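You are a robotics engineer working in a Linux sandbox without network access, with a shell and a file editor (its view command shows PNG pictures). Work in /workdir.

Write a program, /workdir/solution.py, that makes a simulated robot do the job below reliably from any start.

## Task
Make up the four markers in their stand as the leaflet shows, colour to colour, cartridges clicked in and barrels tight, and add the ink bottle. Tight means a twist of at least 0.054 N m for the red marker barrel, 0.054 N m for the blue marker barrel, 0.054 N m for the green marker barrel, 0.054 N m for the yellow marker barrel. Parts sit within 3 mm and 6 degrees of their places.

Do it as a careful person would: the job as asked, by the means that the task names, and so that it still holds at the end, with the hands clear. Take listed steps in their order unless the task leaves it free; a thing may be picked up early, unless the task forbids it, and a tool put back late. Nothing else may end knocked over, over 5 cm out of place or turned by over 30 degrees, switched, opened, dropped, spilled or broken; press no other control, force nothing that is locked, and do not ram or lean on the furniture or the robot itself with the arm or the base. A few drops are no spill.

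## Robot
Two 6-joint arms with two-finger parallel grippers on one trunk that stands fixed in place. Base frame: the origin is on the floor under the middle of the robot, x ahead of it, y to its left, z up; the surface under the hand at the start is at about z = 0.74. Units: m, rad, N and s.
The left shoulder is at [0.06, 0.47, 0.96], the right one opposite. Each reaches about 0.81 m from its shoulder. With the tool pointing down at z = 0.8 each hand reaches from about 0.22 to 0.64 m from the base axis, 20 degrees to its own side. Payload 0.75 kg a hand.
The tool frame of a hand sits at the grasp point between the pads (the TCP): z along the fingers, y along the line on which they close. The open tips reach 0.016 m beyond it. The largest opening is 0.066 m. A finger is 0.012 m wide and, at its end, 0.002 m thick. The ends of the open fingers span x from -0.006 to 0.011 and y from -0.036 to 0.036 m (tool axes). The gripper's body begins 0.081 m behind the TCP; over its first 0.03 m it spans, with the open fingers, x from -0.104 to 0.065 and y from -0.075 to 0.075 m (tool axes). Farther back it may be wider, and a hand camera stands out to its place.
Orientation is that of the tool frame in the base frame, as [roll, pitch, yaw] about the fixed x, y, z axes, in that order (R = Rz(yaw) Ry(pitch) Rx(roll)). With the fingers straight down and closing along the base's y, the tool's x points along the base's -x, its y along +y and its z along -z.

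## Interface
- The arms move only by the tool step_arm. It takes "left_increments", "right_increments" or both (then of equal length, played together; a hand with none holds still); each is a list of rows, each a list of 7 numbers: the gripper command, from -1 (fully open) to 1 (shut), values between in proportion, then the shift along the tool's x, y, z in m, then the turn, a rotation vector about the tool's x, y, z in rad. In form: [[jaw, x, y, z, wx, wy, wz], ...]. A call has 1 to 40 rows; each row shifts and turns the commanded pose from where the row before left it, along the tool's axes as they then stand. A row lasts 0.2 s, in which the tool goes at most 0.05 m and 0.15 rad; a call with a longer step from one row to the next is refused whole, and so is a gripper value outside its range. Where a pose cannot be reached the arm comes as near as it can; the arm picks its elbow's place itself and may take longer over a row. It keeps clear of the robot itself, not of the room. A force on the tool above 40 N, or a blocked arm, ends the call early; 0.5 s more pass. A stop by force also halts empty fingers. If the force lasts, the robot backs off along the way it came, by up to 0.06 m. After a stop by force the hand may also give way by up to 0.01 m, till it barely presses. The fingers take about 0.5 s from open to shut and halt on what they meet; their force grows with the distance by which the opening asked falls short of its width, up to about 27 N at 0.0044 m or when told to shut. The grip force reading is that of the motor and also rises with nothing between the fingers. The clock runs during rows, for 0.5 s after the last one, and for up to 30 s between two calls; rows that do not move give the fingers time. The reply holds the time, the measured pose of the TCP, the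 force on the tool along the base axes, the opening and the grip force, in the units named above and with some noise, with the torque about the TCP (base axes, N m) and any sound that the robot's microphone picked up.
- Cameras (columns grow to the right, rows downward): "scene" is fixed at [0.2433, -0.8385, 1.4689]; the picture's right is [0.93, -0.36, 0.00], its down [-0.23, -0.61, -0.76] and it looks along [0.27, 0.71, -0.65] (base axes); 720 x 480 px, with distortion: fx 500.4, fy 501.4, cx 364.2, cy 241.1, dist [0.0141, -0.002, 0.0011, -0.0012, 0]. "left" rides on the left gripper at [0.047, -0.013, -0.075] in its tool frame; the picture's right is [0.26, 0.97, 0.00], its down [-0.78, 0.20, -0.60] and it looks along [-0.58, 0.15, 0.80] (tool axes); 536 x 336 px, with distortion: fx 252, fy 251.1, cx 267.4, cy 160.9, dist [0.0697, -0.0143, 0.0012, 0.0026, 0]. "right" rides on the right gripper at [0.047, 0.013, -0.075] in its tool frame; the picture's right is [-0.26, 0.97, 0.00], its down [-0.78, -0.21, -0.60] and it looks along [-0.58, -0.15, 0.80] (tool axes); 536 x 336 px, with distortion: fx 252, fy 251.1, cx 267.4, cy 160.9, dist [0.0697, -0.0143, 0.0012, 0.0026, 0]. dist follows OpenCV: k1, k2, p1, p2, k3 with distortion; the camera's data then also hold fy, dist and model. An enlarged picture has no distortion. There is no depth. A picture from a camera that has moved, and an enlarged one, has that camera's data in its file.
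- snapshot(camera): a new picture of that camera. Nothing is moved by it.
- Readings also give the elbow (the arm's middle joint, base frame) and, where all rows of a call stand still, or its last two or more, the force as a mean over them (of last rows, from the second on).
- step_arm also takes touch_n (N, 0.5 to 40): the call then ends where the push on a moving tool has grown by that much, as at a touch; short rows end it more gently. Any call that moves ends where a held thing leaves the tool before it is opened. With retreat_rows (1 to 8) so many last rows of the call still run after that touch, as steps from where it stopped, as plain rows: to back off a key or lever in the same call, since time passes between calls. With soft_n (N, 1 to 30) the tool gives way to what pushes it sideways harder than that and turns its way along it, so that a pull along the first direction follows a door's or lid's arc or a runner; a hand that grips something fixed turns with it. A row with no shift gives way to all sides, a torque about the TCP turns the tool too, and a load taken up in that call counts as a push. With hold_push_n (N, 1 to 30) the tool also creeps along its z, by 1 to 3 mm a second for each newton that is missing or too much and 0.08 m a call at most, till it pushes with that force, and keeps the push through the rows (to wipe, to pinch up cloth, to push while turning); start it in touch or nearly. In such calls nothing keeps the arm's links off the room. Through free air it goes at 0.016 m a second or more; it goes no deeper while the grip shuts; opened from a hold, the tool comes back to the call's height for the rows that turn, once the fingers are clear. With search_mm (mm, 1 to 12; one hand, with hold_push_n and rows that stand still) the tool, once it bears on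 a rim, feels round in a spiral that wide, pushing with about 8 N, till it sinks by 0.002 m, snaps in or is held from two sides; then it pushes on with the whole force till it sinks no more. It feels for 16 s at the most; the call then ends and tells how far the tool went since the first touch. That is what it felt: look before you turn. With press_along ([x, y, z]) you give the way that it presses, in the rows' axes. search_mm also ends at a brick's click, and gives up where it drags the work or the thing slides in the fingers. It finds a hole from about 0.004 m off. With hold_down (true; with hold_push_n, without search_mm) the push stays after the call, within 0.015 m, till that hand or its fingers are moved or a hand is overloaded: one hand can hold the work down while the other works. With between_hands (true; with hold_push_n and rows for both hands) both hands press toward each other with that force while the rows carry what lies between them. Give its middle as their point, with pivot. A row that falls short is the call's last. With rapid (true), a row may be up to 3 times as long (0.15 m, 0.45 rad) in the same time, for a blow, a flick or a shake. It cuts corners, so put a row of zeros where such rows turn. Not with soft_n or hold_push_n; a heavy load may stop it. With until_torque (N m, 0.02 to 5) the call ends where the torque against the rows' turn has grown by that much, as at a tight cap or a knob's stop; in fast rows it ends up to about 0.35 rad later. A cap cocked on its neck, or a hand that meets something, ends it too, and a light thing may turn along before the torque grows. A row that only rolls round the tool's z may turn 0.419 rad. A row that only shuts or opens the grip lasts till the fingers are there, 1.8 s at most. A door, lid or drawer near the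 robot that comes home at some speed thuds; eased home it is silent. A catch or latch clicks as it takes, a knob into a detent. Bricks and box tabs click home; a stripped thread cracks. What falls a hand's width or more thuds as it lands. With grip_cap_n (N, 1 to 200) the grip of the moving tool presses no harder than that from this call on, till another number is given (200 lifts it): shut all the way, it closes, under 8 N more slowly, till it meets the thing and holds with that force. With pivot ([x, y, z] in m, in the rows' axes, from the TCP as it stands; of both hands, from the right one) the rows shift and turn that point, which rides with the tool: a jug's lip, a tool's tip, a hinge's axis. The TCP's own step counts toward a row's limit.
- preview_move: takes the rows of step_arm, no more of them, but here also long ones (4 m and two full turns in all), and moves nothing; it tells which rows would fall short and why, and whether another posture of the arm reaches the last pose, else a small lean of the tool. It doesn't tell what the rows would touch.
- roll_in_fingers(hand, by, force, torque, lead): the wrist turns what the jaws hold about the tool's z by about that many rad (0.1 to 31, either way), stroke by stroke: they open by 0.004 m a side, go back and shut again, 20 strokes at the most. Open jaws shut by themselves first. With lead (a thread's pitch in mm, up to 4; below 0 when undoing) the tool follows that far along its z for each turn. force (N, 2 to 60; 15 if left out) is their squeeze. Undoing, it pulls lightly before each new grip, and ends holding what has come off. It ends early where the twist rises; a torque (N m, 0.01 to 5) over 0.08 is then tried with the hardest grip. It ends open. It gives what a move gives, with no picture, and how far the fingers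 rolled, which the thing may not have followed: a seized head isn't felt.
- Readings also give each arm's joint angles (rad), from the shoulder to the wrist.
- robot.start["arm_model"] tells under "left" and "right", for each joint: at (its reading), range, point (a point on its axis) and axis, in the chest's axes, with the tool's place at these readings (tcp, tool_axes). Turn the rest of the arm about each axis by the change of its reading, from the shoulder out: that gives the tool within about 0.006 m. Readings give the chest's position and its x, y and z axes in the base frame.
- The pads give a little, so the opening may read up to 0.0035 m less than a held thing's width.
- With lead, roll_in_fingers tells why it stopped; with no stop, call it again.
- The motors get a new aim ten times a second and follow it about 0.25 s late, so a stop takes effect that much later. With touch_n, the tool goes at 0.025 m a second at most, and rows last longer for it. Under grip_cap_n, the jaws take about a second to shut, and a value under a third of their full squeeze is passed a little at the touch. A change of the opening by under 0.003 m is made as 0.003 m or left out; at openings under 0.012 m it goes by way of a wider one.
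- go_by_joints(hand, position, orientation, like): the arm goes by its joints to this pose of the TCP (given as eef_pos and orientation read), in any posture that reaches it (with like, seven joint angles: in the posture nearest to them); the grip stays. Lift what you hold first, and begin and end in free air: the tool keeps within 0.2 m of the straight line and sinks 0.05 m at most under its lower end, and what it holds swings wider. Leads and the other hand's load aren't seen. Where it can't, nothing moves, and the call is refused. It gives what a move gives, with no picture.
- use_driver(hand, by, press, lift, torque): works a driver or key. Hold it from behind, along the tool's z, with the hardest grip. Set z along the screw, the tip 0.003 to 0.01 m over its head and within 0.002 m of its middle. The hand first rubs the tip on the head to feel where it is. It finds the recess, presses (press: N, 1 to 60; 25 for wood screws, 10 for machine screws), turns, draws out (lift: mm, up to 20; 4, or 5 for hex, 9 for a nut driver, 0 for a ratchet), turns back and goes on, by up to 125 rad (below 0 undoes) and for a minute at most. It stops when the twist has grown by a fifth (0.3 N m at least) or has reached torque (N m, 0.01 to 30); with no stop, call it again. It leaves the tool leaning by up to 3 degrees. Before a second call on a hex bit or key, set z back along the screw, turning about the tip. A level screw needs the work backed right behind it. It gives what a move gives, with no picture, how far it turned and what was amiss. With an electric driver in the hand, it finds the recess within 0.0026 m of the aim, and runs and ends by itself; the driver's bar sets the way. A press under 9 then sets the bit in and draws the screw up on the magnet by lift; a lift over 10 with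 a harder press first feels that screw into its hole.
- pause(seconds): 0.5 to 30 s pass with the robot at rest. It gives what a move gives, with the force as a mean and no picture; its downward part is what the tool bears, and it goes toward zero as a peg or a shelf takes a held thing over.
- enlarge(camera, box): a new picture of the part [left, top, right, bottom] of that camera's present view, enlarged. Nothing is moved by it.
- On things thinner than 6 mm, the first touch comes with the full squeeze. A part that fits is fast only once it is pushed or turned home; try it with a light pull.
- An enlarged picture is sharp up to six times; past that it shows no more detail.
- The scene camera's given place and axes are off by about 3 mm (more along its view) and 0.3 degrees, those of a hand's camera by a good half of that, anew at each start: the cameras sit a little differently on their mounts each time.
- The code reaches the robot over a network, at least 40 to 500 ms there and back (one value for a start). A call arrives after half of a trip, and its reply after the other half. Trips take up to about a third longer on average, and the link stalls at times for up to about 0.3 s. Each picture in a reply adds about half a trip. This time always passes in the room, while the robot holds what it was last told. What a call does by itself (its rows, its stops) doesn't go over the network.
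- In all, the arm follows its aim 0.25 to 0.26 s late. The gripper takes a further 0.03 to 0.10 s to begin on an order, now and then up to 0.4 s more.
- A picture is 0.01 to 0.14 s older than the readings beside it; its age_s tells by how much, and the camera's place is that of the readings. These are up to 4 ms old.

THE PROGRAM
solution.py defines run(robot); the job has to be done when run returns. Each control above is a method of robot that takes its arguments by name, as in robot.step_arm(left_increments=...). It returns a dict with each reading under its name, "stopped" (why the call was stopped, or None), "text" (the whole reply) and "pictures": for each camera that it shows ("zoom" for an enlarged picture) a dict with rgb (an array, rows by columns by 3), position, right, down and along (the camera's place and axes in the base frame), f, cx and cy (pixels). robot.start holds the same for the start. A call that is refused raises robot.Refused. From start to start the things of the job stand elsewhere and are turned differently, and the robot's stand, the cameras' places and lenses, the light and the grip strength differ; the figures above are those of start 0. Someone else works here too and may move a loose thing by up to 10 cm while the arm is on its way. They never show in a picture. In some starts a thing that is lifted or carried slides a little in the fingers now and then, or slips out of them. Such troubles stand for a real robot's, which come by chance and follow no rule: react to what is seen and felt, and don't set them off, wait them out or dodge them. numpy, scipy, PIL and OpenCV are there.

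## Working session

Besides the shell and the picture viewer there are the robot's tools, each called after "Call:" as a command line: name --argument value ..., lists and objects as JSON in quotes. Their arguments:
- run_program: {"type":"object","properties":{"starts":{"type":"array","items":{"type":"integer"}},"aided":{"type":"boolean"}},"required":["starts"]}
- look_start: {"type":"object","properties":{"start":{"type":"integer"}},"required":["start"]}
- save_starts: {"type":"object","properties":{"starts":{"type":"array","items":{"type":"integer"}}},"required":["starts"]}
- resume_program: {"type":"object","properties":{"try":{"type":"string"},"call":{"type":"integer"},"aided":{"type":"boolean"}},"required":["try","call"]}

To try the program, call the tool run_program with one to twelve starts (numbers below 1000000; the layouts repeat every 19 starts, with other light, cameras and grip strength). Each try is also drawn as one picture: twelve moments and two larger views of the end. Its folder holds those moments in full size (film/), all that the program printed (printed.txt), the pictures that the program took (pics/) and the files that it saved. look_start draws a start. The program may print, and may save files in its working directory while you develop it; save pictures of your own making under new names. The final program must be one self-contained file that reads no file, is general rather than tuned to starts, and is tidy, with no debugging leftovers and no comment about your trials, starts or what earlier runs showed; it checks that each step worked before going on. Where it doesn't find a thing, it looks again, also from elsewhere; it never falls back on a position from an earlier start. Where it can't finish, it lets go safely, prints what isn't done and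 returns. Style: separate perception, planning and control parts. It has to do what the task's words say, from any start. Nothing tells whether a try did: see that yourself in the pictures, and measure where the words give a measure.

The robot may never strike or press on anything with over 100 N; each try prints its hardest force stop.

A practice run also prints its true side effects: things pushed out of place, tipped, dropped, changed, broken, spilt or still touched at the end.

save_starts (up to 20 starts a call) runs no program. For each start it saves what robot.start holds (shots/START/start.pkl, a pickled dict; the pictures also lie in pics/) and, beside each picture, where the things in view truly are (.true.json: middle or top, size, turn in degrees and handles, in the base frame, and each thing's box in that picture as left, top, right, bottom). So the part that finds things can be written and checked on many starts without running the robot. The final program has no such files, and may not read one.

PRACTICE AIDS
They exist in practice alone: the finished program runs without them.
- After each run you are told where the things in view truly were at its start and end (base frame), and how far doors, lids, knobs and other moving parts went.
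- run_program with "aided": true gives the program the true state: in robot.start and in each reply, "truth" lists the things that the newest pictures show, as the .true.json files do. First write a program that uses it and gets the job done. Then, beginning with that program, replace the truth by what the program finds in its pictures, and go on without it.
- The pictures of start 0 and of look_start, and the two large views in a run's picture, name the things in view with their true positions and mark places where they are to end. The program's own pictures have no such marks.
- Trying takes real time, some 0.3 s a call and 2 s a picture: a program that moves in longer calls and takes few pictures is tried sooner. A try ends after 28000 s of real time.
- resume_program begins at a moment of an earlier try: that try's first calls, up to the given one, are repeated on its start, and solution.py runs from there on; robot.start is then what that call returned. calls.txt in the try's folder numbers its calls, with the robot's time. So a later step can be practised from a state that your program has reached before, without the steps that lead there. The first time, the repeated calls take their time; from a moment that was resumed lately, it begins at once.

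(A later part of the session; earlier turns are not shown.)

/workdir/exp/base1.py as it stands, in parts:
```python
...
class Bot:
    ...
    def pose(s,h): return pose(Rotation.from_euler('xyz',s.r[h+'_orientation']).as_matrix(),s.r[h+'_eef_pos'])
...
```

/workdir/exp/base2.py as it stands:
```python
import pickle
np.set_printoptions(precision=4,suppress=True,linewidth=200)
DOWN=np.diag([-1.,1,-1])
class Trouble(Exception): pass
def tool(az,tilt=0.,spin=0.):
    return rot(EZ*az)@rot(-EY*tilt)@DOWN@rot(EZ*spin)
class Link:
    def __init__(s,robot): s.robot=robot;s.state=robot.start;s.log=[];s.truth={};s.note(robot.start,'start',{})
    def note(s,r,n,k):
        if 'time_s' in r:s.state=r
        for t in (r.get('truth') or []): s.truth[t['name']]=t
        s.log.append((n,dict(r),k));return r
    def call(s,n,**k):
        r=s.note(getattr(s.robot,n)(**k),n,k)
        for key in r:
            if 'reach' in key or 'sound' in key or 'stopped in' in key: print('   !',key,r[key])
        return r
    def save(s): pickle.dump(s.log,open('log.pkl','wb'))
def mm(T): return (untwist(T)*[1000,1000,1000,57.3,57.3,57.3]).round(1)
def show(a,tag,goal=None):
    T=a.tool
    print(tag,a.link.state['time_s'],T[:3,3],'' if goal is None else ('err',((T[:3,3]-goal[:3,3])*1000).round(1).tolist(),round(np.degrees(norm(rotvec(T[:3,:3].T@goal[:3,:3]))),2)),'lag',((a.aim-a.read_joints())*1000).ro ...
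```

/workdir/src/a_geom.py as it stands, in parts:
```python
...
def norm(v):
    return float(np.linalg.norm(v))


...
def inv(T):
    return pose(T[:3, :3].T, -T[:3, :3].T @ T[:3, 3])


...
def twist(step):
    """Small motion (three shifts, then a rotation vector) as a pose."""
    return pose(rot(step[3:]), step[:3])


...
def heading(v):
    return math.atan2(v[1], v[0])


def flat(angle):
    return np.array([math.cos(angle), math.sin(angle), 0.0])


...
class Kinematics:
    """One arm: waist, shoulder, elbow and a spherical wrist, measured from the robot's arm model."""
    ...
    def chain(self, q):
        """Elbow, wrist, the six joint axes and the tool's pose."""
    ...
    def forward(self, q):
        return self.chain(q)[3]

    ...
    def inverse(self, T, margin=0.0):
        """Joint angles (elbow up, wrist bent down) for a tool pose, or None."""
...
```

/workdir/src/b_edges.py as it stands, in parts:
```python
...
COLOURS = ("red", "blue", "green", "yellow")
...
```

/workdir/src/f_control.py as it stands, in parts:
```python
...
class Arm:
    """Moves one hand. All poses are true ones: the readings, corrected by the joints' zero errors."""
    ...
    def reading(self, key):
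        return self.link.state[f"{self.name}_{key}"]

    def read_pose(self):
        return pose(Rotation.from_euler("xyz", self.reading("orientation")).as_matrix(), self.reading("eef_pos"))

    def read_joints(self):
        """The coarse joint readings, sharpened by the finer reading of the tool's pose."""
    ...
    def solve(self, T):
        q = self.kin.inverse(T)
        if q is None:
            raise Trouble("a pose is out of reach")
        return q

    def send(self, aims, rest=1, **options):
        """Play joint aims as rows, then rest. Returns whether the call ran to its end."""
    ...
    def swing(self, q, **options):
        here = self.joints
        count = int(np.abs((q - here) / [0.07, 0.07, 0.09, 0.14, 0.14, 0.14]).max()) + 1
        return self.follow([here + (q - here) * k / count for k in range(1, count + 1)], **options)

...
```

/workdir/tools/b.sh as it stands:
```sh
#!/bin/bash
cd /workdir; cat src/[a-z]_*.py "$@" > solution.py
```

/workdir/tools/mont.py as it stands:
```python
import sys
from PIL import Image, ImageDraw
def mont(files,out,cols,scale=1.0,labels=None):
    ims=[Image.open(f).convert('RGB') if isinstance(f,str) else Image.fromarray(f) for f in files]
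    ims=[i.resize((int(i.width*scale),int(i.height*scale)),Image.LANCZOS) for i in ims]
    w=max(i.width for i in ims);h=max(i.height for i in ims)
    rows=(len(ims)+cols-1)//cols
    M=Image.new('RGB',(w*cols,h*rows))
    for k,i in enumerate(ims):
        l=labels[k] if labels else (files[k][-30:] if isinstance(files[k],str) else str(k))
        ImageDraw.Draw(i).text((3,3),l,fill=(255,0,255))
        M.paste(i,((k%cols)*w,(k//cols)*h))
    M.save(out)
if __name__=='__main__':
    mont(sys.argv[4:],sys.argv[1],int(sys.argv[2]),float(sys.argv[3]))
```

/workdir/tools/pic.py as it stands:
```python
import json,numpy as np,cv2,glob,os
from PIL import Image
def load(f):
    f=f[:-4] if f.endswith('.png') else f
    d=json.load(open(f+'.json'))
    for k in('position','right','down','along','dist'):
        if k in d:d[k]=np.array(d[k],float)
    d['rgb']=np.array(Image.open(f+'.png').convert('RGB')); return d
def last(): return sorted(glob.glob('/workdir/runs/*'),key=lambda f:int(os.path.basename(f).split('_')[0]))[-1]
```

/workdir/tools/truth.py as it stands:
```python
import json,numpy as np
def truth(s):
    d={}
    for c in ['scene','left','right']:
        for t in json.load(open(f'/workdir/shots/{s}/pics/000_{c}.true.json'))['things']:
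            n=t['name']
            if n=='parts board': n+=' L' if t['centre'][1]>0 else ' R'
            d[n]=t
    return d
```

```bash
cd /workdir; cat > tools/lay.py <<'E'
exec(open('/workdir/tools/dev.py').read())
SL,SR=np.array([.06,.47]),np.array([.06,-.47])
for s in range(19):
    t=truth(s);S=t['marker stand'];c=np.array(S['centre'][:2]);u=flat(np.radians(S['yaw']))[:2]
    P=[c+u*x for x in(-.104,-.052,0,.052,.106)]
    print(s,'stand',c,S['yaw'],'L',[round(norm(p-SL),2) for p in P],'R',[round(norm(p-SR),2) for p in P], 'boards',[t[k]['centre'][:2] for k in('parts board L','parts board R') if k in t])
    print('    nibs',[(t[k]['centre'][0],t[k]['centre'][1],int(t[k]['yaw'])) for c in COLOURS for k in [c+' nib unit'] if k in t],'cart',[t[k]['centre'][:2] for c in COLOURS for k in [c+' ink cartridge'] if k in t][:4])
E
python3 tools/lay.py
```

```text
0 stand [ 0.543 -0.091] -55.0 L [0.64, 0.69, 0.74, 0.79, 0.85] R [0.63, 0.62, 0.61, 0.61, 0.62] boards [[0.506, 0.205]]
    nibs [(0.335, 0.198, 1), (0.473, 0.161, -107), (0.474, 0.299, 130), (0.331, 0.254, -17)] cart [[0.561, 0.174], [0.561, 0.29], [0.561, 0.116], [0.561, 0.232]]
1 stand [0.489 0.055] 7.0 L [0.54, 0.57, 0.6, 0.63, 0.67] R [0.61, 0.64, 0.68, 0.72, 0.76] boards [[0.506, 0.355], [0.507, -0.322]]
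    nibs [(0.412, 0.44, 45), (0.325, 0.358, 106), (0.452, 0.365, -179), (0.374, 0.369, -7)] cart [[0.561, 0.324], [0.561, 0.44], [0.561, 0.266], [0.561, 0.382]]
2 stand [0.412 0.002] -51.0 L [0.48, 0.53, 0.59, 0.64, 0.69] R [0.62, 0.6, 0.59, 0.58, 0.57] boards [[0.405, 0.296], [0.432, -0.348]]
    nibs [(0.398, 0.31, 87), (0.345, 0.276, -128), (0.281, 0.271, -118), (0.39, 0.265, 153)] cart [[0.459, 0.263], [0.462, 0.379], [0.457, 0.205], [0.46, 0.321]]
3 stand [ 0.475 -0.081] 23.0 L [0.67, 0.68, 0.69, 0.7, 0.72] R [0.47, 0.52, 0.57, 0.62, 0.67] boards [[0.456, 0.305], [0.469, -0.356]]
    nibs [(0.444, 0.258, -108), (0.322, 0.278, -125), (0.308, 0.227, 117), (0.366, 0.273, 64)] cart [[0.511, 0.274], [0.511, 0.39], [0.511, 0.216], [0.511, 0.332]]
4 stand [ 0.481 -0.139] 172.0 L [0.81, 0.78, 0.74, 0.71, 0.67] R [0.61, 0.57, 0.54, 0.5, 0.47] boards [[0.457, 0.205], [0.469, -0.44]]
    nibs [(0.334, 0.166, 162), (0.376, 0.27, -18), (0.414, 0.246, -81)] cart [[0.514, 0.179], [0.504, 0.295], [0.519, 0.122], [0.509, 0.237]]
5 stand [ 0.538 -0.026] -157.0 L [0.73, 0.71, 0.69, 0.67, 0.66] R [0.75, 0.7, 0.65, 0.6, 0.55] boards [[0.509, 0.246], [0.514, -0.377]]
    nibs [(0.438, 0.308, 2), (0.398, 0.2, 106), (0.467, 0.236, -119), (0.392, 0.257, -9)] cart [[0.566, 0.219], [0.558, 0.335], [0.57, 0.161], [0.562, 0.277]]
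6 stand [ 0.514 -0.006] 45.0 L [0.67, 0.66, 0.66, 0.66, 0.66] R [0.55, 0.6, 0.65, 0.7, 0.76] boards [[0.506, 0.305], [0.496, -0.312]]
    nibs [(0.432, 0.233, 73), (0.441, 0.377, 157), (0.477, 0.299, -105), (0.406, 0.328, -165)] cart [[0.561, 0.274], [0.561, 0.39], [0.561, 0.216], [0.561, 0.332]]
7 stand [ 0.471 -0.164] 93.0 L [0.85, 0.8, 0.76, 0.71, 0.67] R [0.46, 0.49, 0.51, 0.54, 0.58] boards [[0.507, 0.149], [0.497, -0.512]]
    nibs [(0.358, 0.22, -113), (0.432, 0.058, 22), (0.354, 0.087, 150), (0.364, 0.166, 176)] cart [[0.564, 0.122], [0.556, 0.238], [0.569, 0.064], [0.56, 0.18]]
8 stand [ 0.477 -0.058] -62.0 L [0.57, 0.62, 0.67, 0.72, 0.78] R [0.62, 0.6, 0.59, 0.57, 0.57] boards [[0.456, 0.255]]
    nibs [(0.439, 0.285, -103), (0.444, 0.228, -13), (0.33, 0.274, 41), (0.344, 0.231, -57)] cart [[0.511, 0.224], [0.511, 0.34], [0.511, 0.166], [0.511, 0.282]]
9 stand [ 0.456 -0.075] -28.0 L [0.58, 0.63, 0.67, 0.72, 0.77] R [0.54, 0.55, 0.56, 0.58, 0.6] boards [[0.455, 0.257], [0.452, -0.415]]
    nibs [(0.315, 0.264, 87), (0.439, 0.213, -24), (0.436, 0.277, 37), (0.319, 0.223, -176)] cart [[0.511, 0.228], [0.507, 0.344], [0.514, 0.17], [0.509, 0.286]]
10 stand [ 0.405 -0.015] 66.0 L [0.65, 0.62, 0.6, 0.57, 0.55] R [0.47, 0.52, 0.57, 0.62, 0.67] boards [[0.456, 0.286], [0.454, -0.385]]
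    nibs [(0.401, 0.368, -37), (0.393, 0.308, -4), (0.356, 0.247, 108), (0.354, 0.305, 102)] cart [[0.511, 0.255], [0.512, 0.371], [0.51, 0.197], [0.511, 0.313]]
11 stand [ 0.55  -0.042] -110.0 L [0.67, 0.69, 0.71, 0.73, 0.76] R [0.74, 0.7, 0.65, 0.61, 0.56] boards [[0.452, 0.253]]
    nibs [(0.371, 0.232, -160), (0.377, 0.322, -16), (0.403, 0.269, 11), (0.322, 0.25, -128)] cart [[0.506, 0.221], [0.508, 0.337], [0.505, 0.163], [0.507, 0.279]]
12 stand [ 0.587 -0.179] 99.0 L [0.93, 0.88, 0.84, 0.79, 0.75] R [0.57, 0.59, 0.6, 0.62, 0.65] boards [[0.455, 0.155], [0.471, -0.503]]
    nibs [(0.338, 0.095, -58), (0.385, 0.093, 179), (0.417, 0.173, 154), (0.262, 0.179, -18)] cart [[0.509, 0.123], [0.513, 0.238], [0.507, 0.065], [0.511, 0.18]]
13 stand [ 0.517 -0.082] -33.0 L [0.62, 0.67, 0.72, 0.77, 0.82] R [0.58, 0.59, 0.6, 0.62, 0.64] boards [[0.509, 0.245], [0.519, -0.4]]
    nibs [(0.354, 0.172, 72), (0.488, 0.294, -79), (0.362, 0.26, -66)] cart [[0.562, 0.211], [0.569, 0.326], [0.566, 0.268]]
14 stand [0.453 0.041] -16.0 L [0.5, 0.54, 0.58, 0.63, 0.67] R [0.61, 0.63, 0.64, 0.67, 0.69] boards [[0.406, 0.341], [0.418, -0.32]]
    nibs [(0.358, 0.374, -39), (0.321, 0.383, 95), (0.264, 0.354, -171), (0.297, 0.304, 53)] cart [[0.464, 0.318], [0.449, 0.433], [0.472, 0.26], [0.457, 0.375]]
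15 stand [ 0.557 -0.127] -95.0 L [0.71, 0.74, 0.78, 0.81, 0.86] R [0.67, 0.64, 0.6, 0.57, 0.54] boards [[0.454, 0.21], [0.475, -0.473]]
    nibs [(0.303, 0.233, -54), (0.447, 0.233, -56), (0.287, 0.192, 59), (0.349, 0.243, 178)] cart [[0.508, 0.176], [0.513, 0.292], [0.506, 0.118], [0.51, 0.234]]
16 stand [ 0.519 -0.049] 80.0 L [0.76, 0.73, 0.69, 0.66, 0.63] R [0.54, 0.58, 0.62, 0.66, 0.71] boards [[0.455, 0.255], [0.458, -0.364]]
    nibs [(0.419, 0.193, -88), (0.393, 0.28, 140), (0.28, 0.231, -16), (0.343, 0.23, -45)] cart [[0.511, 0.225], [0.508, 0.341], [0.512, 0.167], [0.51, 0.283]]
17 stand [0.506 0.02 ] 2.0 L [0.57, 0.6, 0.63, 0.67, 0.71] R [0.59, 0.63, 0.66, 0.7, 0.74] boards [[0.509, 0.349], [0.521, -0.276]]
    nibs [(0.426, 0.266, -164), (0.434, 0.327, -118), (0.357, 0.445, -47), (0.503, 0.389, -37)] cart [[0.564, 0.318], [0.565, 0.434], [0.563, 0.26], [0.564, 0.376]]
18 stand [ 0.514 -0.019] 73.0 L [0.73, 0.69, 0.67, 0.64, 0.62] R [0.55, 0.59, 0.64, 0.69, 0.74] boards [[0.409, 0.291], [0.399, -0.354]]
    nibs [(0.339, 0.241, -110), (0.39, 0.371, 65), (0.337, 0.277, 33), (0.335, 0.347, 28)] cart [[0.464, 0.259], [0.465, 0.375], [0.463, 0.201], [0.464, 0.317]]
```

```bash
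cd /workdir; ls v | head -50; ls runs/00*/pics | head -80; tail -30 runs/007_start12/printed.txt | cut -c1-220
```

```text
005_start14.pkl
005_start7.pkl
a.png
b.png
runs/002_start9/pics:
000_left.json
000_left.png
000_right.json
000_right.png
000_scene.json
000_scene.png
001_zoom.json
001_zoom.png
002_zoom.json
002_zoom.png
003_zoom.json
003_zoom.png
004_zoom.json
004_zoom.png
005_zoom.json
005_zoom.png
006_zoom.json
006_zoom.png
007_zoom.json
007_zoom.png
008_zoom.json
008_zoom.png
009_left.json
009_left.png

runs/003_start9/pics:
000_left.json
000_left.png
000_right.json
000_right.png
000_scene.json
000_scene.png

runs/004_start9/pics:
000_left.json
000_left.png
000_right.json
000_right.png
000_scene.json
000_scene.png
002_zoom.json
002_zoom.png
003_zoom.json
003_zoom.png
004_zoom.json
004_zoom.png
005_zoom.json
005_zoom.png
006_zoom.json
006_zoom.png
007_zoom.json
007_zoom.png
008_zoom.json
008_zoom.png
009_zoom.json
009_zoom.png
012_right.json
012_right.png
013_zoom.json
013_zoom.png
015_right.json
015_right.png
016_zoom.json
016_zoom.png
018_right.json
018_right.png
019_zoom.json
019_zoom.png
022_right.json
022_right.png
023_zoom.json
023_zoom.png
025_right.json
025_right.png
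026_zoom.json
026_zoom.png
030_left.json
030_left.png
031_zoom.json
 push5 87.9 [ 0.3085 -0.1497  0.7549] ('err', [-1.5, 0.3, 2.9], np.float64(0.27)) lag [  5.  24.   4.   3. -14.  -1.] F [-1.3, -4.1, 15.7] [-0.26, 0.27, -0.04] w 0.0 25.8
      tau [-0.6425 -5.1666 -0.9678 -0.1319  1.1902  0.0388] want [ 0.     -2.0272 -0.9755 -0.0017  0.0038 -0.    ]
 push10 89.3 [ 0.3085 -0.1496  0.7548] ('err', [-1.5, 0.4, 2.8], np.float64(0.25)) lag [  4.  31.   8.   4. -12.  -3.] F [1.8, -0.9, 22.8] [-0.34, 0.34, -0.04] w 0.0 25.9
      tau [-0.8403 -8.8468 -4.1376 -0.1966  0.4177  0.0385] want [ 0.     -4.0543 -1.9509 -0.0035  0.0076 -0.    ]
 push15 90.8 [ 0.3085 -0.1497  0.7548] ('err', [-1.5, 0.3, 2.8], np.float64(0.09)) lag [ 5. 40.  9.  2. -9.  1.] F [-3.0, -3.5, 24.6] [-0.1, 0.02, -0.03] w 0.0 25.9
      tau [ 0.0612 -8.9385 -2.7421  0.0167  1.0297  0.0299] want [ 0.     -6.0815 -2.9264 -0.0052  0.0115 -0.    ]
 push20 92.2 [ 0.3084 -0.1497  0.7548] ('err', [-1.6, 0.3, 2.8], np.float64(0.2)) lag [ 4. 48. 14.  5. -9. -3.] F [0.2, -0.5, 27.3] [-0.24, 0.28, -0.04] w 0.0 25.8
      tau [ -0.2283 -10.6512  -4.8483   0.0088   0.4367   0.0388] want [ 0.     -8.1087 -3.9019 -0.007   0.0153 -0.    ]
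 push25 93.7 [ 0.3084 -0.1496  0.7547] ('err', [-1.6, 0.4, 2.7], np.float64(0.22)) lag [ 4. 55. 18.  5. -9. -4.] F [-2.3, -2.9, 33.1] [0.01, 0.05, -0.03] w 0.0 25.6
      tau [ -0.0139 -12.6384  -4.8546   0.0483   0.7871   0.0298] want [  0.     -10.1359  -4.8773  -0.0087   0.0191  -0.    ]
 push10 95.2 [ 0.3084 -0.1496  0.7549] ('err', [-1.6, 0.4, 2.9], np.float64(0.23)) lag [ 4. 33.  5.  5. -9. -4.] F [-6.3, -8.4, 19.5] [0.15, -0.18, 0.04] w 0.0 26.0
      tau [-0.0295 -5.9824  0.4498 -0.0865  1.883  -0.0392] want [ 0.     -4.0543 -1.9509 -0.0035  0.0076 -0.    ]
 push0 96.6 [ 0.3085 -0.1496  0.7549] ('err', [-1.5, 0.4, 2.9], np.float64(0.38)) lag [  3.  17.  -2.   8. -10.  -5.] F [-4.4, -7.4, 12.6] [0.07, -0.01, -0.09] w 0.0 25.6
      tau [-0.5196 -3.4181  1.1291 -0.0472  1.6555  0.09  ] want [0. 0. 0. 0. 0. 0.]
over 102.8 [ 0.331  -0.1005  0.7839] ('err', [1.0, -0.5, 3.9], np.float64(0.38)) lag [  -1.   17.   13. -104.    1.  106.] F [0.8, 1.0, 1.4] [0.0, 0.03, -0.04] w 0.0 25.5
touch 106.1 [ 0.3281 -0.0987  0.7546] ('err', [-1.9, 1.3, 2.6], np.float64(0.69)) lag [  3.  25.  -5. -40.   4.  40.] F [-8.4, -13.2, 17.7] [-0.25, 0.29, -0.01] w 0.0 26.1
 push5 107.5 [ 0.3283 -0.0986  0.7544] ('err', [-1.7, 1.4, 2.4], np.float64(0.68)) lag [  3.  33.   2. -39. -10.  42.] F [-8.6, -15.9, 20.5] [-0.05, -0.28, -0.04] w 0.0 25.5
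      tau [-1.1098 -5.7945  2.5029  0.0765  0.2429 -0.1029] want [ 0.     -2.2881 -1.2524 -0.0439  0.4893 -0.    ]
 push10 109.0 [ 0.3282 -0.0984  0.7544] ('err', [-1.8, 1.6, 2.4], np.float64(0.58)) lag [  3.  42.  10. -63. -18.  70.] F [-6.9, -11.7, 23.9] [-0.03, -0.43, -0.06] w 0.0 25.6
      tau [-0.6349 -8.3622 -0.3597 -0.0844  1.1551 -0.141 ] want [ 0.     -4.5762 -2.5048 -0.0878  0.9786 -0.    ]
 push15 110.4 [ 0.3286 -0.0988  0.7544] ('err', [-1.4, 1.2, 2.4], np.float64(1.29)) lag [  9.  51.  17. -24. -19.  30.] F [-0.9, -7.7, 25.8] [0.0, -0.34, -0.2] w 0.0 25.8
      tau [ -1.9304 -10.5722  -3.671    0.0195   2.4717   0.0232] want [ 0.     -6.8643 -3.7572 -0.1316  1.468  -0.    ]
 push20 111.9 [ 0.3286 -0.0992  0.754 ] ('err', [-1.4, 0.8, 2.0], np.float64(1.59)) lag [ 12.  60.  22.  17. -29.  -7.] F [0.6, -7.2, 29.0] [0.11, -0.53, -0.02] w 0.0 25.7
      tau [ -2.1733 -12.4887  -5.2045  -0.2114   3.2134  -0.1611] want [ 0.     -9.1523 -5.0096 -0.1755  1.9573 -0.    ]
 push25 113.4 [ 0.3285 -0.0992  0.754 ] ('err', [-1.5, 0.8, 2.0], np.float64(1.59)) lag [ 11.  69.  30. -20. -36.  35.] F [4.2, -0.6, 29.1] [0.28, -0.63, -0.19] w 0.0 25.7
      tau [ -1.9104 -14.2703  -8.6508  -0.1981   4.2587   0.0033] want [  0.     -11.4404  -6.2619  -0.2194   2.4466  -0.    ]
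 push10 114.8 [ 0.3285 -0.0991  0.754 ] ('err', [-1.5, 0.9, 2.0], np.float64(1.42)) lag [ 11.  42.   8.  33.  -9. -29.] F [-2.0, -6.5, 22.1] [-0.2, 0.23, -0.07] w 0.0 25.9
      tau [-1.0702 -8.4791 -2.4332  0.0612  1.3468  0.0754] want [ 0.     -4.5762 -2.5048 -0.0878  0.9786 -0.    ]
 push0 116.3 [ 0.3286 -0.0978  0.7546] ('err', [-1.4, 2.2, 2.6], np.float64(0.99)) lag [ 4. 23. -4.  2.  0. -1.] F [-3.7, -7.5, 12.8] [-0.19, 0.37, 0.11] w 0.0 25.2
      tau [-0.527  -3.7905  0.7276  0.0489 -0.0612 -0.0105] want [0. 0. 0. 0. 0. 0.]
```

```bash
cd /workdir; cat > exp/e5.py <<'E'
def run(robot):
    k=Link(robot);rng=np.random.default_rng(0)
    A={h:Arm(k,h,Kinematics(robot.start['arm_model'][h],np.array([0,0,.96]))) for h in('left','right')}
    D=[]
    for h,a in A.items():
        s=1 if h=='left' else -1
        n=0
        while n<45:
            p=np.array([rng.uniform(.25,.55),s*rng.uniform(.05,.5),rng.uniform(.92,1.0)])
            az=heading(p-a.kin.shoulder)
            q=a.kin.inverse(pose(tool(az+rng.uniform(-1.5,1.5),rng.choice([0,.4,.75]),rng.uniform(-1,1)),p),.1)
            if q is None or q[4]<.35 or abs(q[3])>1.8: continue
            n+=1
            for j in range(2):
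                here=a.aim.copy();r0=a.read_joints()
                if j: q=q+rng.choice([-1,1],6)*[.02,.06,.05,.03,.03,.03]
                if a.kin.inverse(a.kin.forward(q),.02) is None or q[2]<a.kin.crank+.2: break
                c=int(np.abs((q-here)/[.07,.07,.09,.14,.14,.14]).max())+(1 if j==0 else 4)
                a.send([here+(q-here)*i/c for i in range(1,c+1)],1)
                D.append((h,j,here,r0,a.aim.copy(),a.read_joints(),np.r_[a.reading('force'),a.reading('ft_torque')]))
        a.swing(a.solve(pose(tool(0),[.3,s*.4,1.0])))
    pickle.dump((D,robot.start['arm_model']),open('d.pkl','wb'))
    print(A['left'].kin.limits,A['left'].kin.crank,A['left'].kin.sense,A['right'].kin.sense)
E
tools/b.sh exp/base2.py exp/e5.py
```

```text
(no output)
```

Call:
run_program --starts '[0,1,2]' --aided true

```text
start 0: the program ran to its end; ended at 531 s after 184 calls; force stops 0; side effects: none; picture: runs/008_start0/film.png
truly, at the start (base frame, m): marker stand middle [0.543, -0.091, 0.76], turned -55.0 degrees; red nib unit middle [0.335, 0.198, 0.748], turned 1.0 degrees; blue nib unit middle [0.473, 0.161, 0.756], turned -107.0 degrees; green nib unit middle [0.474, 0.299, 0.756], turned 130.0 degrees; yellow nib unit middle [0.331, 0.254, 0.748], turned -17.0 degrees; ink bottle middle [0.383, -0.433, 0.779], turned -154.0 degrees; red ink cartridge middle [0.561, 0.174, 0.779], turned -90.0 degrees; red marker barrel middle [0.527, -0.506, 0.789], turned -89.0 degrees; blue ink cartridge middle [0.561, 0.29, 0.779], turned -90.0 degrees; blue marker barrel middle [0.525, -0.416, 0.789], turned -89.0 degrees; green ink cartridge middle [0.561, 0.116, 0.779], turned -90.0 degrees; green marker barrel middle [0.44, -0.418, 0.789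], turned -89.0 degrees; yellow ink cartridge middle [0.561, 0.232, 0.779], turned -90.0 degrees; yellow marker barrel middle [0.442, -0.508, 0.789], turned -89.0 degrees; parts board middle [0.506, 0.205, 0.753], turned -90.0 degrees
truly, at the end (base frame, m): marker stand middle [0.543, -0.091, 0.76], turned -55.0 degrees; red nib unit middle [0.335, 0.198, 0.748], turned 1.0 degrees; blue nib unit middle [0.473, 0.161, 0.756], turned -107.0 degrees; green nib unit middle [0.474, 0.299, 0.756], turned 130.0 degrees; yellow nib unit middle [0.331, 0.254, 0.748], turned -17.0 degrees; ink bottle middle [0.383, -0.433, 0.779], turned -154.0 degrees; red ink cartridge middle [0.561, 0.174, 0.779], turned -90.0 degrees; red marker barrel middle [0.527, -0.506, 0.789], turned -89.0 degrees; blue ink cartridge middle [0.561, 0.29, 0.779], turned -90.0 degrees; blue marker barrel middle [0.525, -0.416, 0.789], turned -89.0 degrees; green ink cartridge middle [0.561, 0.116, 0.779], turned -90.0 degrees; green marker barrel middle [0.44, -0.418, 0.789], turned -89.0 degrees; yellow ink cartridge middle [0.561, 0.232, 0.779], turned -90.0 degrees; yellow marker barrel middle [0.442, -0.508, 0.789], turned -89.0 degrees; parts board middle [0.542, -0.486, 0.752], turned -89.0 degrees; parts board middle [0.506, 0.205, 0.753], turned -90.0 degrees
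[[-3.0543  3.0543]
 [-1.8151  1.2217]
 [ 0.0349  3.1067]
 [-3.0543  3.0543]
 [-1.8326  2.1991]
 [-3.0543  3.0543]] 0.19608041139484278 -1.0 1.0

start 1: the program ran to its end; ended at 508 s after 184 calls; force stops 0; side effects: none; picture: runs/008_start1/film.png
truly, at the start (base frame, m): marker stand middle [0.489, 0.055, 0.76], turned 7.0 degrees; red nib unit middle [0.412, 0.44, 0.756], turned 45.0 degrees; blue nib unit middle [0.325, 0.358, 0.749], turned 106.0 degrees; green nib unit middle [0.452, 0.365, 0.756], turned -179.0 degrees; yellow nib unit middle [0.374, 0.369, 0.756], turned -7.0 degrees; ink bottle middle [0.522, -0.402, 0.779], turned 159.0 degrees; red ink cartridge middle [0.561, 0.324, 0.779], turned -90.0 degrees; red marker barrel middle [0.493, -0.343, 0.789], turned -87.0 degrees; blue ink cartridge middle [0.561, 0.44, 0.779], turned -90.0 degrees; blue marker barrel middle [0.488, -0.253, 0.789], turned -87.0 degrees; green ink cartridge middle [0.561, 0.266, 0.779], turned -90.0 degrees; green marker barrel middle [0.403, -0.258, 0.789], turned -87.0 degrees; yellow ink cartridge middle [0.561, 0.382, 0.779], turned -90.0 degrees; yellow marker barrel middle [0.408, -0.347, 0.789], turned -87.0 degrees; parts board middle [0.506, 0.355, 0.753], turned -90.0 degrees; parts board middle [0.507, -0.322, 0.752], turned -87.0 degrees
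truly, at the end (base frame, m): marker stand middle [0.489, 0.054, 0.76], turned 7.0 degrees; red nib unit middle [0.461, 0.373, 0.756], turned 32.0 degrees; blue nib unit middle [0.324, 0.358, 0.748], turned 128.0 degrees; green nib unit middle [0.483, 0.291, 0.756], turned 167.0 degrees; yellow nib unit middle [0.408, 0.313, 0.756], turned -19.0 degrees; ink bottle middle [0.522, -0.402, 0.779], turned 159.0 degrees; red ink cartridge middle [0.577, 0.228, 0.779], turned -114.0 degrees; red marker barrel middle [0.493, -0.343, 0.789], turned -87.0 degrees; blue ink cartridge middle [0.603, 0.341, 0.779], turned -101.0 degrees; blue marker barrel middle [0.488, -0.253, 0.789], turned -87.0 degrees; green ink cartridge middle [0.563, 0.172, 0.779], turned -101.0 degrees; green marker barrel middle [0.403, -0.258, 0.789], turned -87.0 degrees; yellow ink cartridge middle [0.589, 0.284, 0.779], turned -101.0 degrees; yellow marker barrel middle [0.408, -0.347, 0.789], turned -87.0 degrees; parts board middle [0.53, 0.271, 0.753], turned -103.0 degrees; parts board middle [0.507, -0.322, 0.752], turned -87.0 degrees
   ! left hand out of reach, approached as far as the arm can row 4 (row 4: the arm would meet the other arm; short by 0.024 m and 0.105 rad)
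   ! left hand out of reach, approached as far as the arm can row 4 (row 4: the arm would meet the other arm; short by 0.006 m and 0.035 rad)
   ! left hand out of reach, approached as far as the arm can row 24 (row 24: joint 2 at its end (1 is at the shoulder); short by 0.01 m and 0.035 rad)
   ! left hand out of reach, approached as far as the arm can row 4 (row 4: joint 2 at its end (1 is at the shoulder); short by 0.008 m and 0.017 rad)
   ! left hand out of reach, approached as far as the arm can row 16 (row 16: joint 2 at its end (1 is at the shoulder); short by 0.009 m and 0.035 rad)
[[-3.0543  3.0543]
 [-1.8151  1.2217]
 [ 0.0349  3.1067]
 [-3.0543  3.0543]
 [-1.8326  2.1991]
 [-3.0543  3.0543]] 0.1960136386243535 -1.0 1.0

start 2: the program ran to its end; ended at 508 s after 184 calls; force stops 1, the hardest at 40 N; side effects: none; picture: runs/008_start2/film.png
truly, at the start (base frame, m): marker stand middle [0.412, 0.002, 0.76], turned -51.0 degrees; red nib unit middle [0.398, 0.31, 0.756], turned 87.0 degrees; blue nib unit middle [0.345, 0.276, 0.756], turned -128.0 degrees; green nib unit middle [0.281, 0.271, 0.756], turned -118.0 degrees; yellow nib unit middle [0.39, 0.265, 0.756], turned 153.0 degrees; ink bottle middle [0.479, -0.289, 0.779], turned 120.0 degrees; red ink cartridge middle [0.459, 0.263, 0.779], turned -91.0 degrees; red marker barrel middle [0.417, -0.368, 0.789], turned -91.0 degrees; blue ink cartridge middle [0.462, 0.379, 0.779], turned -91.0 degrees; blue marker barrel middle [0.418, -0.278, 0.789], turned -91.0 degrees; green ink cartridge middle [0.457, 0.205, 0.779], turned -91.0 degrees; green marker barrel middle [0.334, -0.276, 0.789], turned -91.0 degrees; yellow ink cartridge middle [0.46, 0.321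, 0.779], turned -91.0 degrees; yellow marker barrel middle [0.332, -0.366, 0.789], turned -91.0 degrees; parts board middle [0.405, 0.296, 0.753], turned -91.0 degrees; parts board middle [0.432, -0.348, 0.752], turned -91.0 degrees
truly, at the end (base frame, m): marker stand middle [0.412, 0.002, 0.76], turned -51.0 degrees; red nib unit middle [0.398, 0.31, 0.756], turned 87.0 degrees; blue nib unit middle [0.345, 0.276, 0.756], turned -128.0 degrees; green nib unit middle [0.281, 0.271, 0.756], turned -118.0 degrees; yellow nib unit middle [0.39, 0.265, 0.756], turned 153.0 degrees; ink bottle middle [0.479, -0.289, 0.779], turned 120.0 degrees; red ink cartridge middle [0.459, 0.263, 0.779], turned -91.0 degrees; red marker barrel middle [0.417, -0.368, 0.789], turned -91.0 degrees; blue ink cartridge middle [0.462, 0.379, 0.779], turned -91.0 degrees; blue marker barrel middle [0.418, -0.278, 0.789], turned -91.0 degrees; green ink cartridge middle [0.457, 0.205, 0.779], turned -91.0 degrees; green marker barrel middle [0.334, -0.276, 0.789], turned -91.0 degrees; yellow ink cartridge middle [0.46, 0.321, 0.779], turned -91.0 degrees; yellow marker barrel middle [0.332, -0.366, 0.789], turned -91.0 degrees; parts board middle [0.432, -0.348, 0.752], turned -91.0 degrees; parts board middle [0.405, 0.296, 0.753], turned -91.0 degrees
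   ! left hand out of reach, approached as far as the arm can row 5 (row 5: the arm would meet the other arm; short by 0.012 m and 0.07 rad)
   ! left hand out of reach, approached as far as the arm can row 23 (row 23: joint 2 at its end (1 is at the shoulder); short by 0.019 m and 0.087 rad)
   ! stopped in row 24 (left hand) the force on the tool passed its limit at 40 N (the readings are from after the stop); the commanded pose is now the measured one
   ! left hand out of reach, approached as far as the arm can row 16 (row 16: the arm is stretched; short by 0.014 m and 0.052 rad)
[[-3.0543  3.0543]
 [-1.8151  1.2217]
 [ 0.0349  3.1067]
 [-3.0543  3.0543]
 [-1.8326  2.1991]
 [-3.0543  3.0543]] 0.1958927382670947 -1.0 1.0
```

View /workdir/runs/008_start1/film.png

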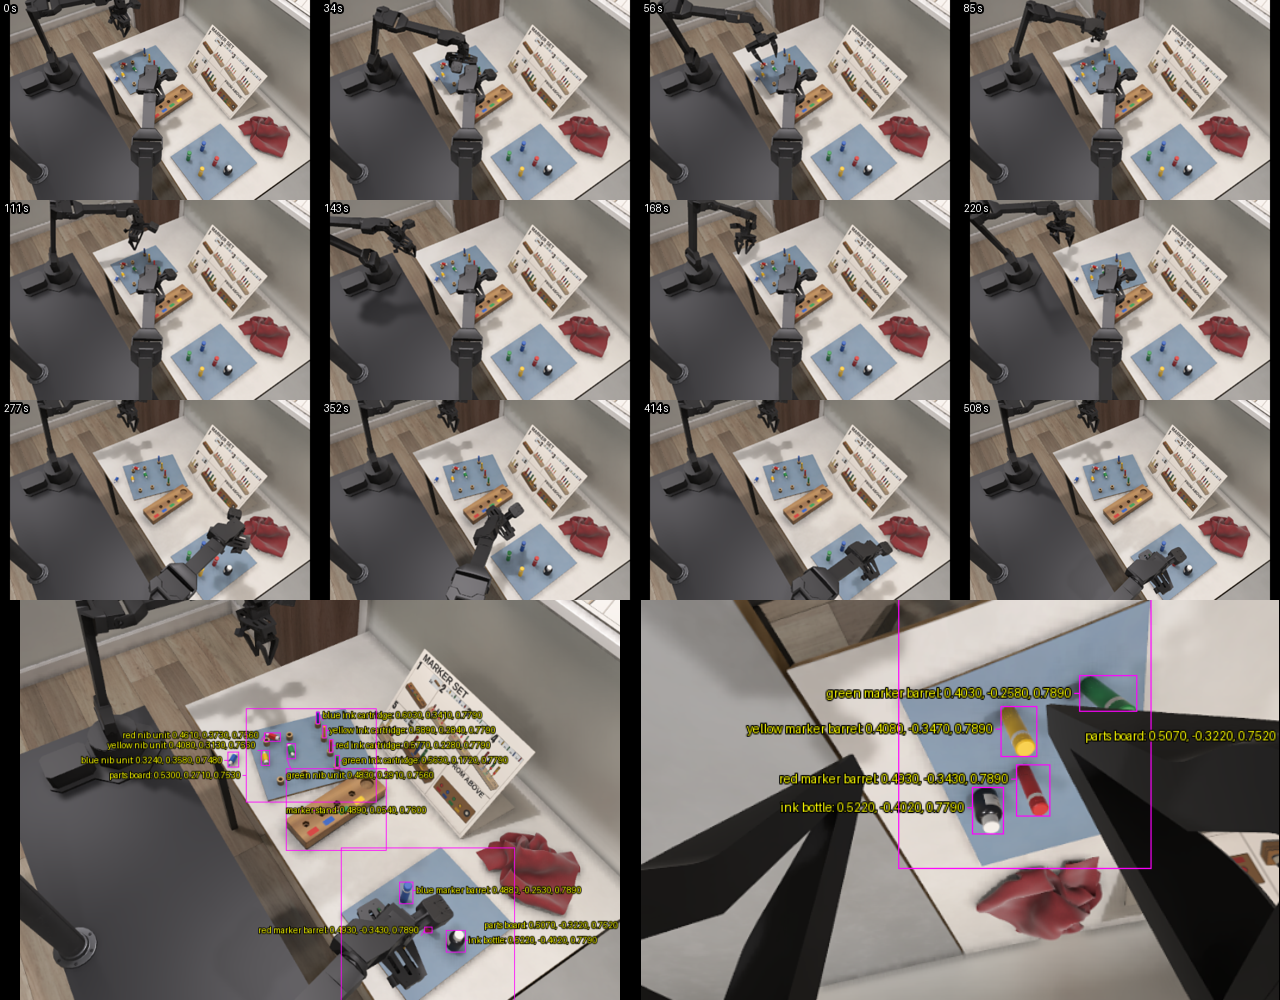

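```bash
cd /workdir; ls runs/008_start1 runs/008_start1/film; grep -n -i -E "stop|thud|click" runs/008_start2/calls.txt | cut -c1-300 | head; head -3 runs/008_start2/calls.txt | cut -c1-300
```

```text
runs/008_start1:
calls.txt
d.pkl
film
film.png
pics
printed.txt
solution.py

runs/008_start1/film:
00_0s.png
01_34s.png
02_56s.png
03_85s.png
04_111s.png
05_143s.png
06_168s.png
07_220s.png
08_277s.png
09_352s.png
10_414s.png
11_508s.png
1 5.0 s step_arm
2 6.6 s step_arm
3 15.2 s step_arm
```

```bash
cd /workdir; cat > tools/an6.py <<'E'
exec(open('/workdir/tools/dev.py').read())
for s in range(3):
    D,M=pickle.load(open(f'runs/008_start{s}/d.pkl','rb'))
    for h in('left','right'):
        kin=Kinematics(M[h],np.array([0,0,.96]))
        R=[d for d in D if d[0]==h]
        if s==2 and h=='left':
            for i,d in enumerate(R):
                if np.abs(d[4]-d[5]).max()>.08: print('big',i,d[2],d[4],d[5],kin.forward(d[4])[:3,3],kin.chain(d[5])[0]);break
            continue
        print(s,h)
        for j in range(6):
            X=[];Y=[];J=[]
            for _,jj,a0,r0,a1,r1,F in R:
                if abs(r1[j]-r0[j])<.01: continue
                e,w,ax,T=kin.chain(r1);t=T[:3,3]
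                ms=[(.934,kin.shoulder+.69*(e-kin.shoulder),1),(.58,(e+w)/2,2),(.8,w+.4*(t-w),4)]
                piv=[kin.shoulder,kin.shoulder,e,w,w,w][j]
                tau=sum(m*np.cross(p-piv,[0,0,-9.81])@ax[j] for m,p,l in ms if l>=j)
                sg=np.sign(r1[j]-r0[j])
                X.append([sg,sg*abs(tau),1,tau]);Y.append((a1-r1)[j]*1000);J.append(jj)
            X=np.array(X);Y=np.array(Y);J=np.array(J)
            c=np.linalg.lstsq(X,Y,rcond=1e-6)[0];r=Y-X@c
            print('  j',j,c.round(2),'tau',X[:,3].min().round(1),X[:,3].max().round(1),'rms',r[J==0].std().round(1),r[J==1].std().round(1),'mean along',(r*X[:,0])[J==0].mean().round(1),(r*X[:,0])[J==1].mean().round(1))
E
python3 tools/an6.py
```

```text
0 left
  j 0 [1.73 0.   2.57 0.  ] tau 0.0 0.0 rms 3.5 3.8 mean along -0.5 0.5
  j 1 [11.09  1.33  8.65 -2.68] tau -0.2 8.5 rms 4.7 3.1 mean along -0.1 0.1
  j 2 [20.19 -3.88 -7.79  1.65] tau 2.6 3.5 rms 6.6 4.7 mean along -0.2 0.2
  j 3 [ 1.87 -4.91 -5.2  -2.91] tau -0.4 0.4 rms 7.4 7.7 mean along 0.8 -0.8
  j 4 [ 3.82  0.11 -2.24  1.92] tau -0.2 0.3 rms 5.6 5.4 mean along 0.0 -0.0
  j 5 [3.75 0.   5.56 0.  ] tau 0.0 0.0 rms 6.3 6.5 mean along -0.3 0.3
0 right
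  j 0 [1.74 0.   5.65 0.  ] tau 0.0 0.0 rms 3.8 3.5 mean along 0.1 -0.1
  j 1 [10.1   1.3   6.67 -2.23] tau 0.1 8.2 rms 4.2 3.4 mean along 0.2 -0.2
  j 2 [ 1.81  1.86  6.23 -3.  ] tau 2.4 3.4 rms 5.1 4.0 mean along -0.5 0.5
  j 3 [ 1.58  4.95 -7.97 -3.  ] tau -0.4 0.4 rms 7.9 8.3 mean along -0.3 0.3
  j 4 [ 2.58 -1.46 -1.3   0.9 ] tau -0.2 0.4 rms 5.6 4.7 mean along 0.4 -0.4
  j 5 [1.34 0.   8.02 0.  ] tau 0.0 0.0 rms 7.9 8.0 mean along 0.9 -0.9
1 left
  j 0 [  8.33   0.   109.71   0.  ] tau 0.0 0.0 rms 192.4 187.3 mean along 19.5 -23.9
  j 1 [ 46.83  -3.84  61.71 -33.97] tau -0.2 9.1 rms 179.5 169.4 mean along -11.7 12.9
  j 2 [ -50.16   29.68 -275.71  115.52] tau 1.8 3.5 rms 247.1 247.5 mean along -3.0 3.5
  j 3 [  82.67   27.01 -107.71  453.86] tau -0.4 0.4 rms 239.0 227.8 mean along -8.3 8.5
  j 4 [  58.29  -83.87  -84.56 1111.4 ] tau -0.5 0.2 rms 190.3 206.8 mean along 25.5 -26.7
  j 5 [  16.25    0.   -216.39    0.  ] tau 0.0 0.0 rms 402.5 420.8 mean along 18.0 -20.2
1 right
  j 0 [0.86 0.   9.85 0.  ] tau 0.0 0.0 rms 4.1 5.2 mean along -0.9 0.9
  j 1 [ 7.12  1.7  10.61 -2.07] tau 0.1 8.2 rms 6.9 6.3 mean along 0.6 -0.5
  j 2 [ 2.08  1.55  4.27 -3.2 ] tau 2.5 3.4 rms 5.1 4.7 mean along 1.0 -1.0
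  j 3 [  1.78   4.62 -14.39  -1.71] tau -0.4 0.4 rms 9.6 10.1 mean along -0.1 0.1
  j 4 [ 4.34 -2.57  0.44  7.14] tau -0.2 0.4 rms 6.6 7.9 mean along 0.6 -0.6
  j 5 [ 1.83  0.   15.73  0.  ] tau 0.0 0.0 rms 9.3 10.1 mean along 0.5 -0.5
big 52 [0.7708 0.8747 0.6101 0.03   1.6968 1.206 ] [ 1.3417  0.3165  1.7968 -0.8676  1.0804  1.8671] [ 0.929   0.7572  0.9371 -0.2217  1.5307  1.3914] [0.2882 0.0831 0.9256] [0.2093 0.2702 1.1371]
2 right
  j 0 [0.26 0.   7.3  0.  ] tau 0.0 0.0 rms 4.8 5.2 mean along -1.4 1.4
  j 1 [ 9.36  1.57 11.03 -1.8 ] tau 0.1 8.2 rms 4.8 4.7 mean along 0.7 -0.6
  j 2 [ 4.36  0.48  8.87 -5.6 ] tau 2.4 3.4 rms 4.4 3.9 mean along 0.6 -0.6
  j 3 [ 0.68  7.1  -9.33  4.68] tau -0.4 0.4 rms 9.8 10.2 mean along -0.5 0.5
  j 4 [ 4.65 -1.55  2.57  3.61] tau -0.2 0.4 rms 6.4 6.3 mean along 0.2 -0.2
  j 5 [-0.05  0.   10.1   0.  ] tau 0.0 0.0 rms 9.8 9.9 mean along -0.5 0.5
```

```bash
cd /workdir; cat > tools/an7.py <<'E'
exec(open('/workdir/tools/dev.py').read())
from scipy.optimize import least_squares
D,M=pickle.load(open(f'runs/008_start1/d.pkl','rb'));kin=Kinematics(M['left'],np.array([0,0,.96]))
tm=[l.split()[1] for l in open('runs/008_start1/calls.txt')]
print('lowest left TCP z at call ends',min(kin.forward(d[5])[2,3] for d in D if d[0]=='left'))
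for i,d in enumerate(D):
    if d[0]=='left' and i%2==0 and 160<float(tm[i])<230: print(tm[i],kin.forward(d[4])[:3,3],kin.forward(d[5])[:3,3],(d[4]-d[5]).round(2))
for s,h in [(0,'left'),(0,'right'),(1,'right'),(2,'right')]:
    D,M=pickle.load(open(f'runs/008_start{s}/d.pkl','rb'));kin=Kinematics(M[h],np.array([0,0,.96]))
    R=[d for d in D if d[0]==h];T0=kin.forward(R[0][2])
    def fit(x,show=False):
        E=T0@twist(x)@inv(T0);out=[]
        A=[kin.inverse(E@kin.forward(d[4]),-1) for d in R]
        for j in range(6):
            X=[];Y=[]
            for (_,jj,a0,r0,a1,r1,F),a in zip(R,A):
                if abs(r1[j]-r0[j])<.01 or a1[2]<.5: continue
                e,w,ax,T=kin.chain(r1);t=T[:3,3]
                ms=[(.934,kin.shoulder+.69*(e-kin.shoulder),1),(.58,(e+w)/2,2),(.8,w+.4*(t-w),4)]
                piv=[kin.shoulder,kin.shoulder,e,w,w,w][j]
                tau=sum(m*np.cross(p-piv,[0,0,-9.81])@ax[j] for m,p,l in ms if l>=j)
                sg=np.sign(r1[j]-r0[j])
                X.append([sg,sg*abs(tau)*(j==1),1*(j in(1,2)),tau*(j==1)]);Y.append((a-r1)[j]*1000)
            X=np.array(X);Y=np.array(Y);c=np.linalg.lstsq(X,Y,rcond=1e-6)[0];r=Y-X@c;out.append(r)
            if show: print('  j',j,c.round(2),'rms',r.std().round(2),np.abs(r).max().round(1))
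        return np.concatenate(out)
    x=least_squares(fit,np.zeros(6),diff_step=None,x_scale=1e-3).x;print(s,h,(x*1000).round(1));fit(x,True)
E
python3 tools/an7.py
```

```text
lowest left TCP z at call ends 0.7785231258533842
164.3 [0.3967 0.4949 0.9346] [0.3175 0.4951 0.865 ] [ 0.11 -0.33  0.02 -0.12 -0.36 -0.31]
168.3 [0.5241 0.0794 0.9868] [0.5844 0.2646 0.7933] [ 0.42 -0.55  0.39 -0.27 -0.43 -0.53]
175.3 [0.3768 0.4449 0.9269] [0.2507 0.4161 0.9575] [ 0.08 -0.06 -0.04 -0.28 -0.64 -0.7 ]
180.4 [0.3587 0.2379 0.9633] [0.3937 0.2681 0.9342] [ 0.35 -0.44  0.37 -0.48 -0.54 -0.47]
186.4 [0.2917 0.3667 0.9857] [0.3029 0.3191 1.0258] [ 0.16 -0.44  0.43 -0.46 -0.62 -0.7 ]
196.3 [0.476  0.4612 0.9581] [0.3045 0.4981 0.9286] [ 0.21 -0.12 -0.11 -0.29 -0.66 -0.33]
200.3 [0.2782 0.2261 0.9259] [0.3429 0.1968 0.9555] [ 0.35 -0.46  0.58 -0.57 -0.64 -0.45]
206.2 [0.4552 0.4207 0.9917] [0.3407 0.4643 0.9469] [ 0.05 -0.23  0.23 -0.32 -0.97 -0.28]
213.3 [0.4096 0.416  0.9998] [0.326  0.4343 0.9777] [-0.15 -0.07  0.17  0.64 -0.58 -1.48]
219.6 [0.2882 0.3768 0.9424] [0.2634 0.3148 1.0067] [-0.16 -0.15  0.31 -0.09 -0.48 -1.24]
225.5 [0.2758 0.3633 0.9462] [0.2706 0.2972 1.0106] [-0.38  0.06  0.24  0.16 -0.06 -1.67]
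229.5 [0.4037 0.0608 0.9331] [0.4923 0.191  0.8382] [ 0.51 -0.54  0.51 -0.63 -0.5  -0.37]
0 left [  0.3   0.6  -6.4   9.5 -12.    1.3]
  j 0 [2.28 0.   0.   0.  ] rms 2.55 8.9
  j 1 [11.86  1.21 -2.17 -2.9 ] rms 3.18 9.9
  j 2 [ 8.43  0.   -6.22  0.  ] rms 5.48 25.3
  j 3 [3.25 0.   0.   0.  ] rms 3.43 8.9
  j 4 [4. 0. 0. 0.] rms 4.22 14.7
  j 5 [3.41 0.   0.   0.  ] rms 4.52 11.4
0 right [ -1.2  -0.6  -6.8 -13.9  -9.1   0.7]
  j 0 [2.17 0.   0.   0.  ] rms 3.72 19.6
  j 1 [ 9.99  1.43 -0.62 -2.56] rms 2.53 7.0
  j 2 [ 8.48  0.   -9.83  0.  ] rms 3.95 12.5
  j 3 [3.17 0.   0.   0.  ] rms 4.35 17.0
  j 4 [3.06 0.   0.   0.  ] rms 3.81 9.8
  j 5 [1.63 0.   0.   0.  ] rms 5.87 29.8
1 right [ -0.7  -1.6 -11.2 -20.   -9.9  -0.4]
  j 0 [1.75 0.   0.   0.  ] rms 3.45 15.2
  j 1 [ 8.35  1.62  0.4  -2.94] rms 3.38 13.5
  j 2 [ 7.09  0.   -7.5   0.  ] rms 4.59 15.3
  j 3 [3.65 0.   0.   0.  ] rms 3.64 9.9
  j 4 [4.57 0.   0.   0.  ] rms 4.09 10.3
  j 5 [2.83 0.   0.   0.  ] rms 4.64 15.5
2 right [  0.1  -1.9 -10.4 -18.1 -14.8   0.2]
  j 0 [1.36 0.   0.   0.  ] rms 2.65 9.0
  j 1 [11.06  1.36 -3.67 -2.6 ] rms 2.85 8.5
  j 2 [ 5.97  0.   -6.9   0.  ] rms 4.04 10.9
  j 3 [3.06 0.   0.   0.  ] rms 3.91 11.5
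  j 4 [4.71 0.   0.   0.  ] rms 3.75 9.6
  j 5 [1.53 0.   0.   0.  ] rms 4.99 16.9
```

```bash
cd /workdir; cat > exp/e6.py <<'E'
def run(robot):
    k=Link(robot);rng=np.random.default_rng(0)
    A={h:Arm(k,h,Kinematics(robot.start['arm_model'][h],np.array([0,0,.96]))) for h in('left','right')}
    a=A['right'];D=[]
    def goj(q):
        T=a.kin.forward(q);t0=k.state['time_s']
        r=k.call('go_by_joints',hand='right',position=T[:3,3].tolist(),orientation=Rotation.from_matrix(T[:3,:3]).as_euler('xyz').tolist(),like=np.insert(q,2,0).tolist())
        a.aim=q.copy();return r,round(r['time_s']-t0,1)
    def lag(tag): print(tag,((a.aim-a.read_joints())*1000).round(0),((a.kin.forward(a.aim)-a.read_pose())[:3,3]*1000).round(1))
    q0=a.solve(pose(tool(.5),[.4,-.25,.95]))
    r,t=goj(q0);print(r['text'][:700]);lag(f'goj {t}')
    for i in range(2): a.send([],2);lag(' rest')
    r,t=goj(q0);lag(f'goj same {t}')
    r,t=goj(a.read_joints());lag(f'goj here {t}')
    for rep in range(3):
        for sg in(1,-1):
            for i in range(3):
                q=a.aim+sg*np.array([.02,.05,.05,.03,.03,.03]);h=a.aim.copy()
                a.send([h+(q-h)*j/3 for j in(1,2,3)],1);lag(f' step {sg}')
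        for i in range(4):
            q=q0+rng.uniform(-1,1,6)*[.4,.2,.2,.5,.3,1];h=a.aim.copy();a.send([h+(q-h)*j/8 for j in range(1,9)],0)
        h=a.aim.copy();a.send([h+(q0-h)*j/8 for j in range(1,9)],1);lag('back')
    r,t=goj(q0+.1);lag(f'goj {t}');r,t=goj(q0);lag(f'goj {t}')
    print(k.call('preview_move',right_increments=[[-1,0,0,-.4,0,0,0]])['text'][:600])
E
tools/b.sh exp/base2.py exp/e6.py
```

```text
(no output)
```

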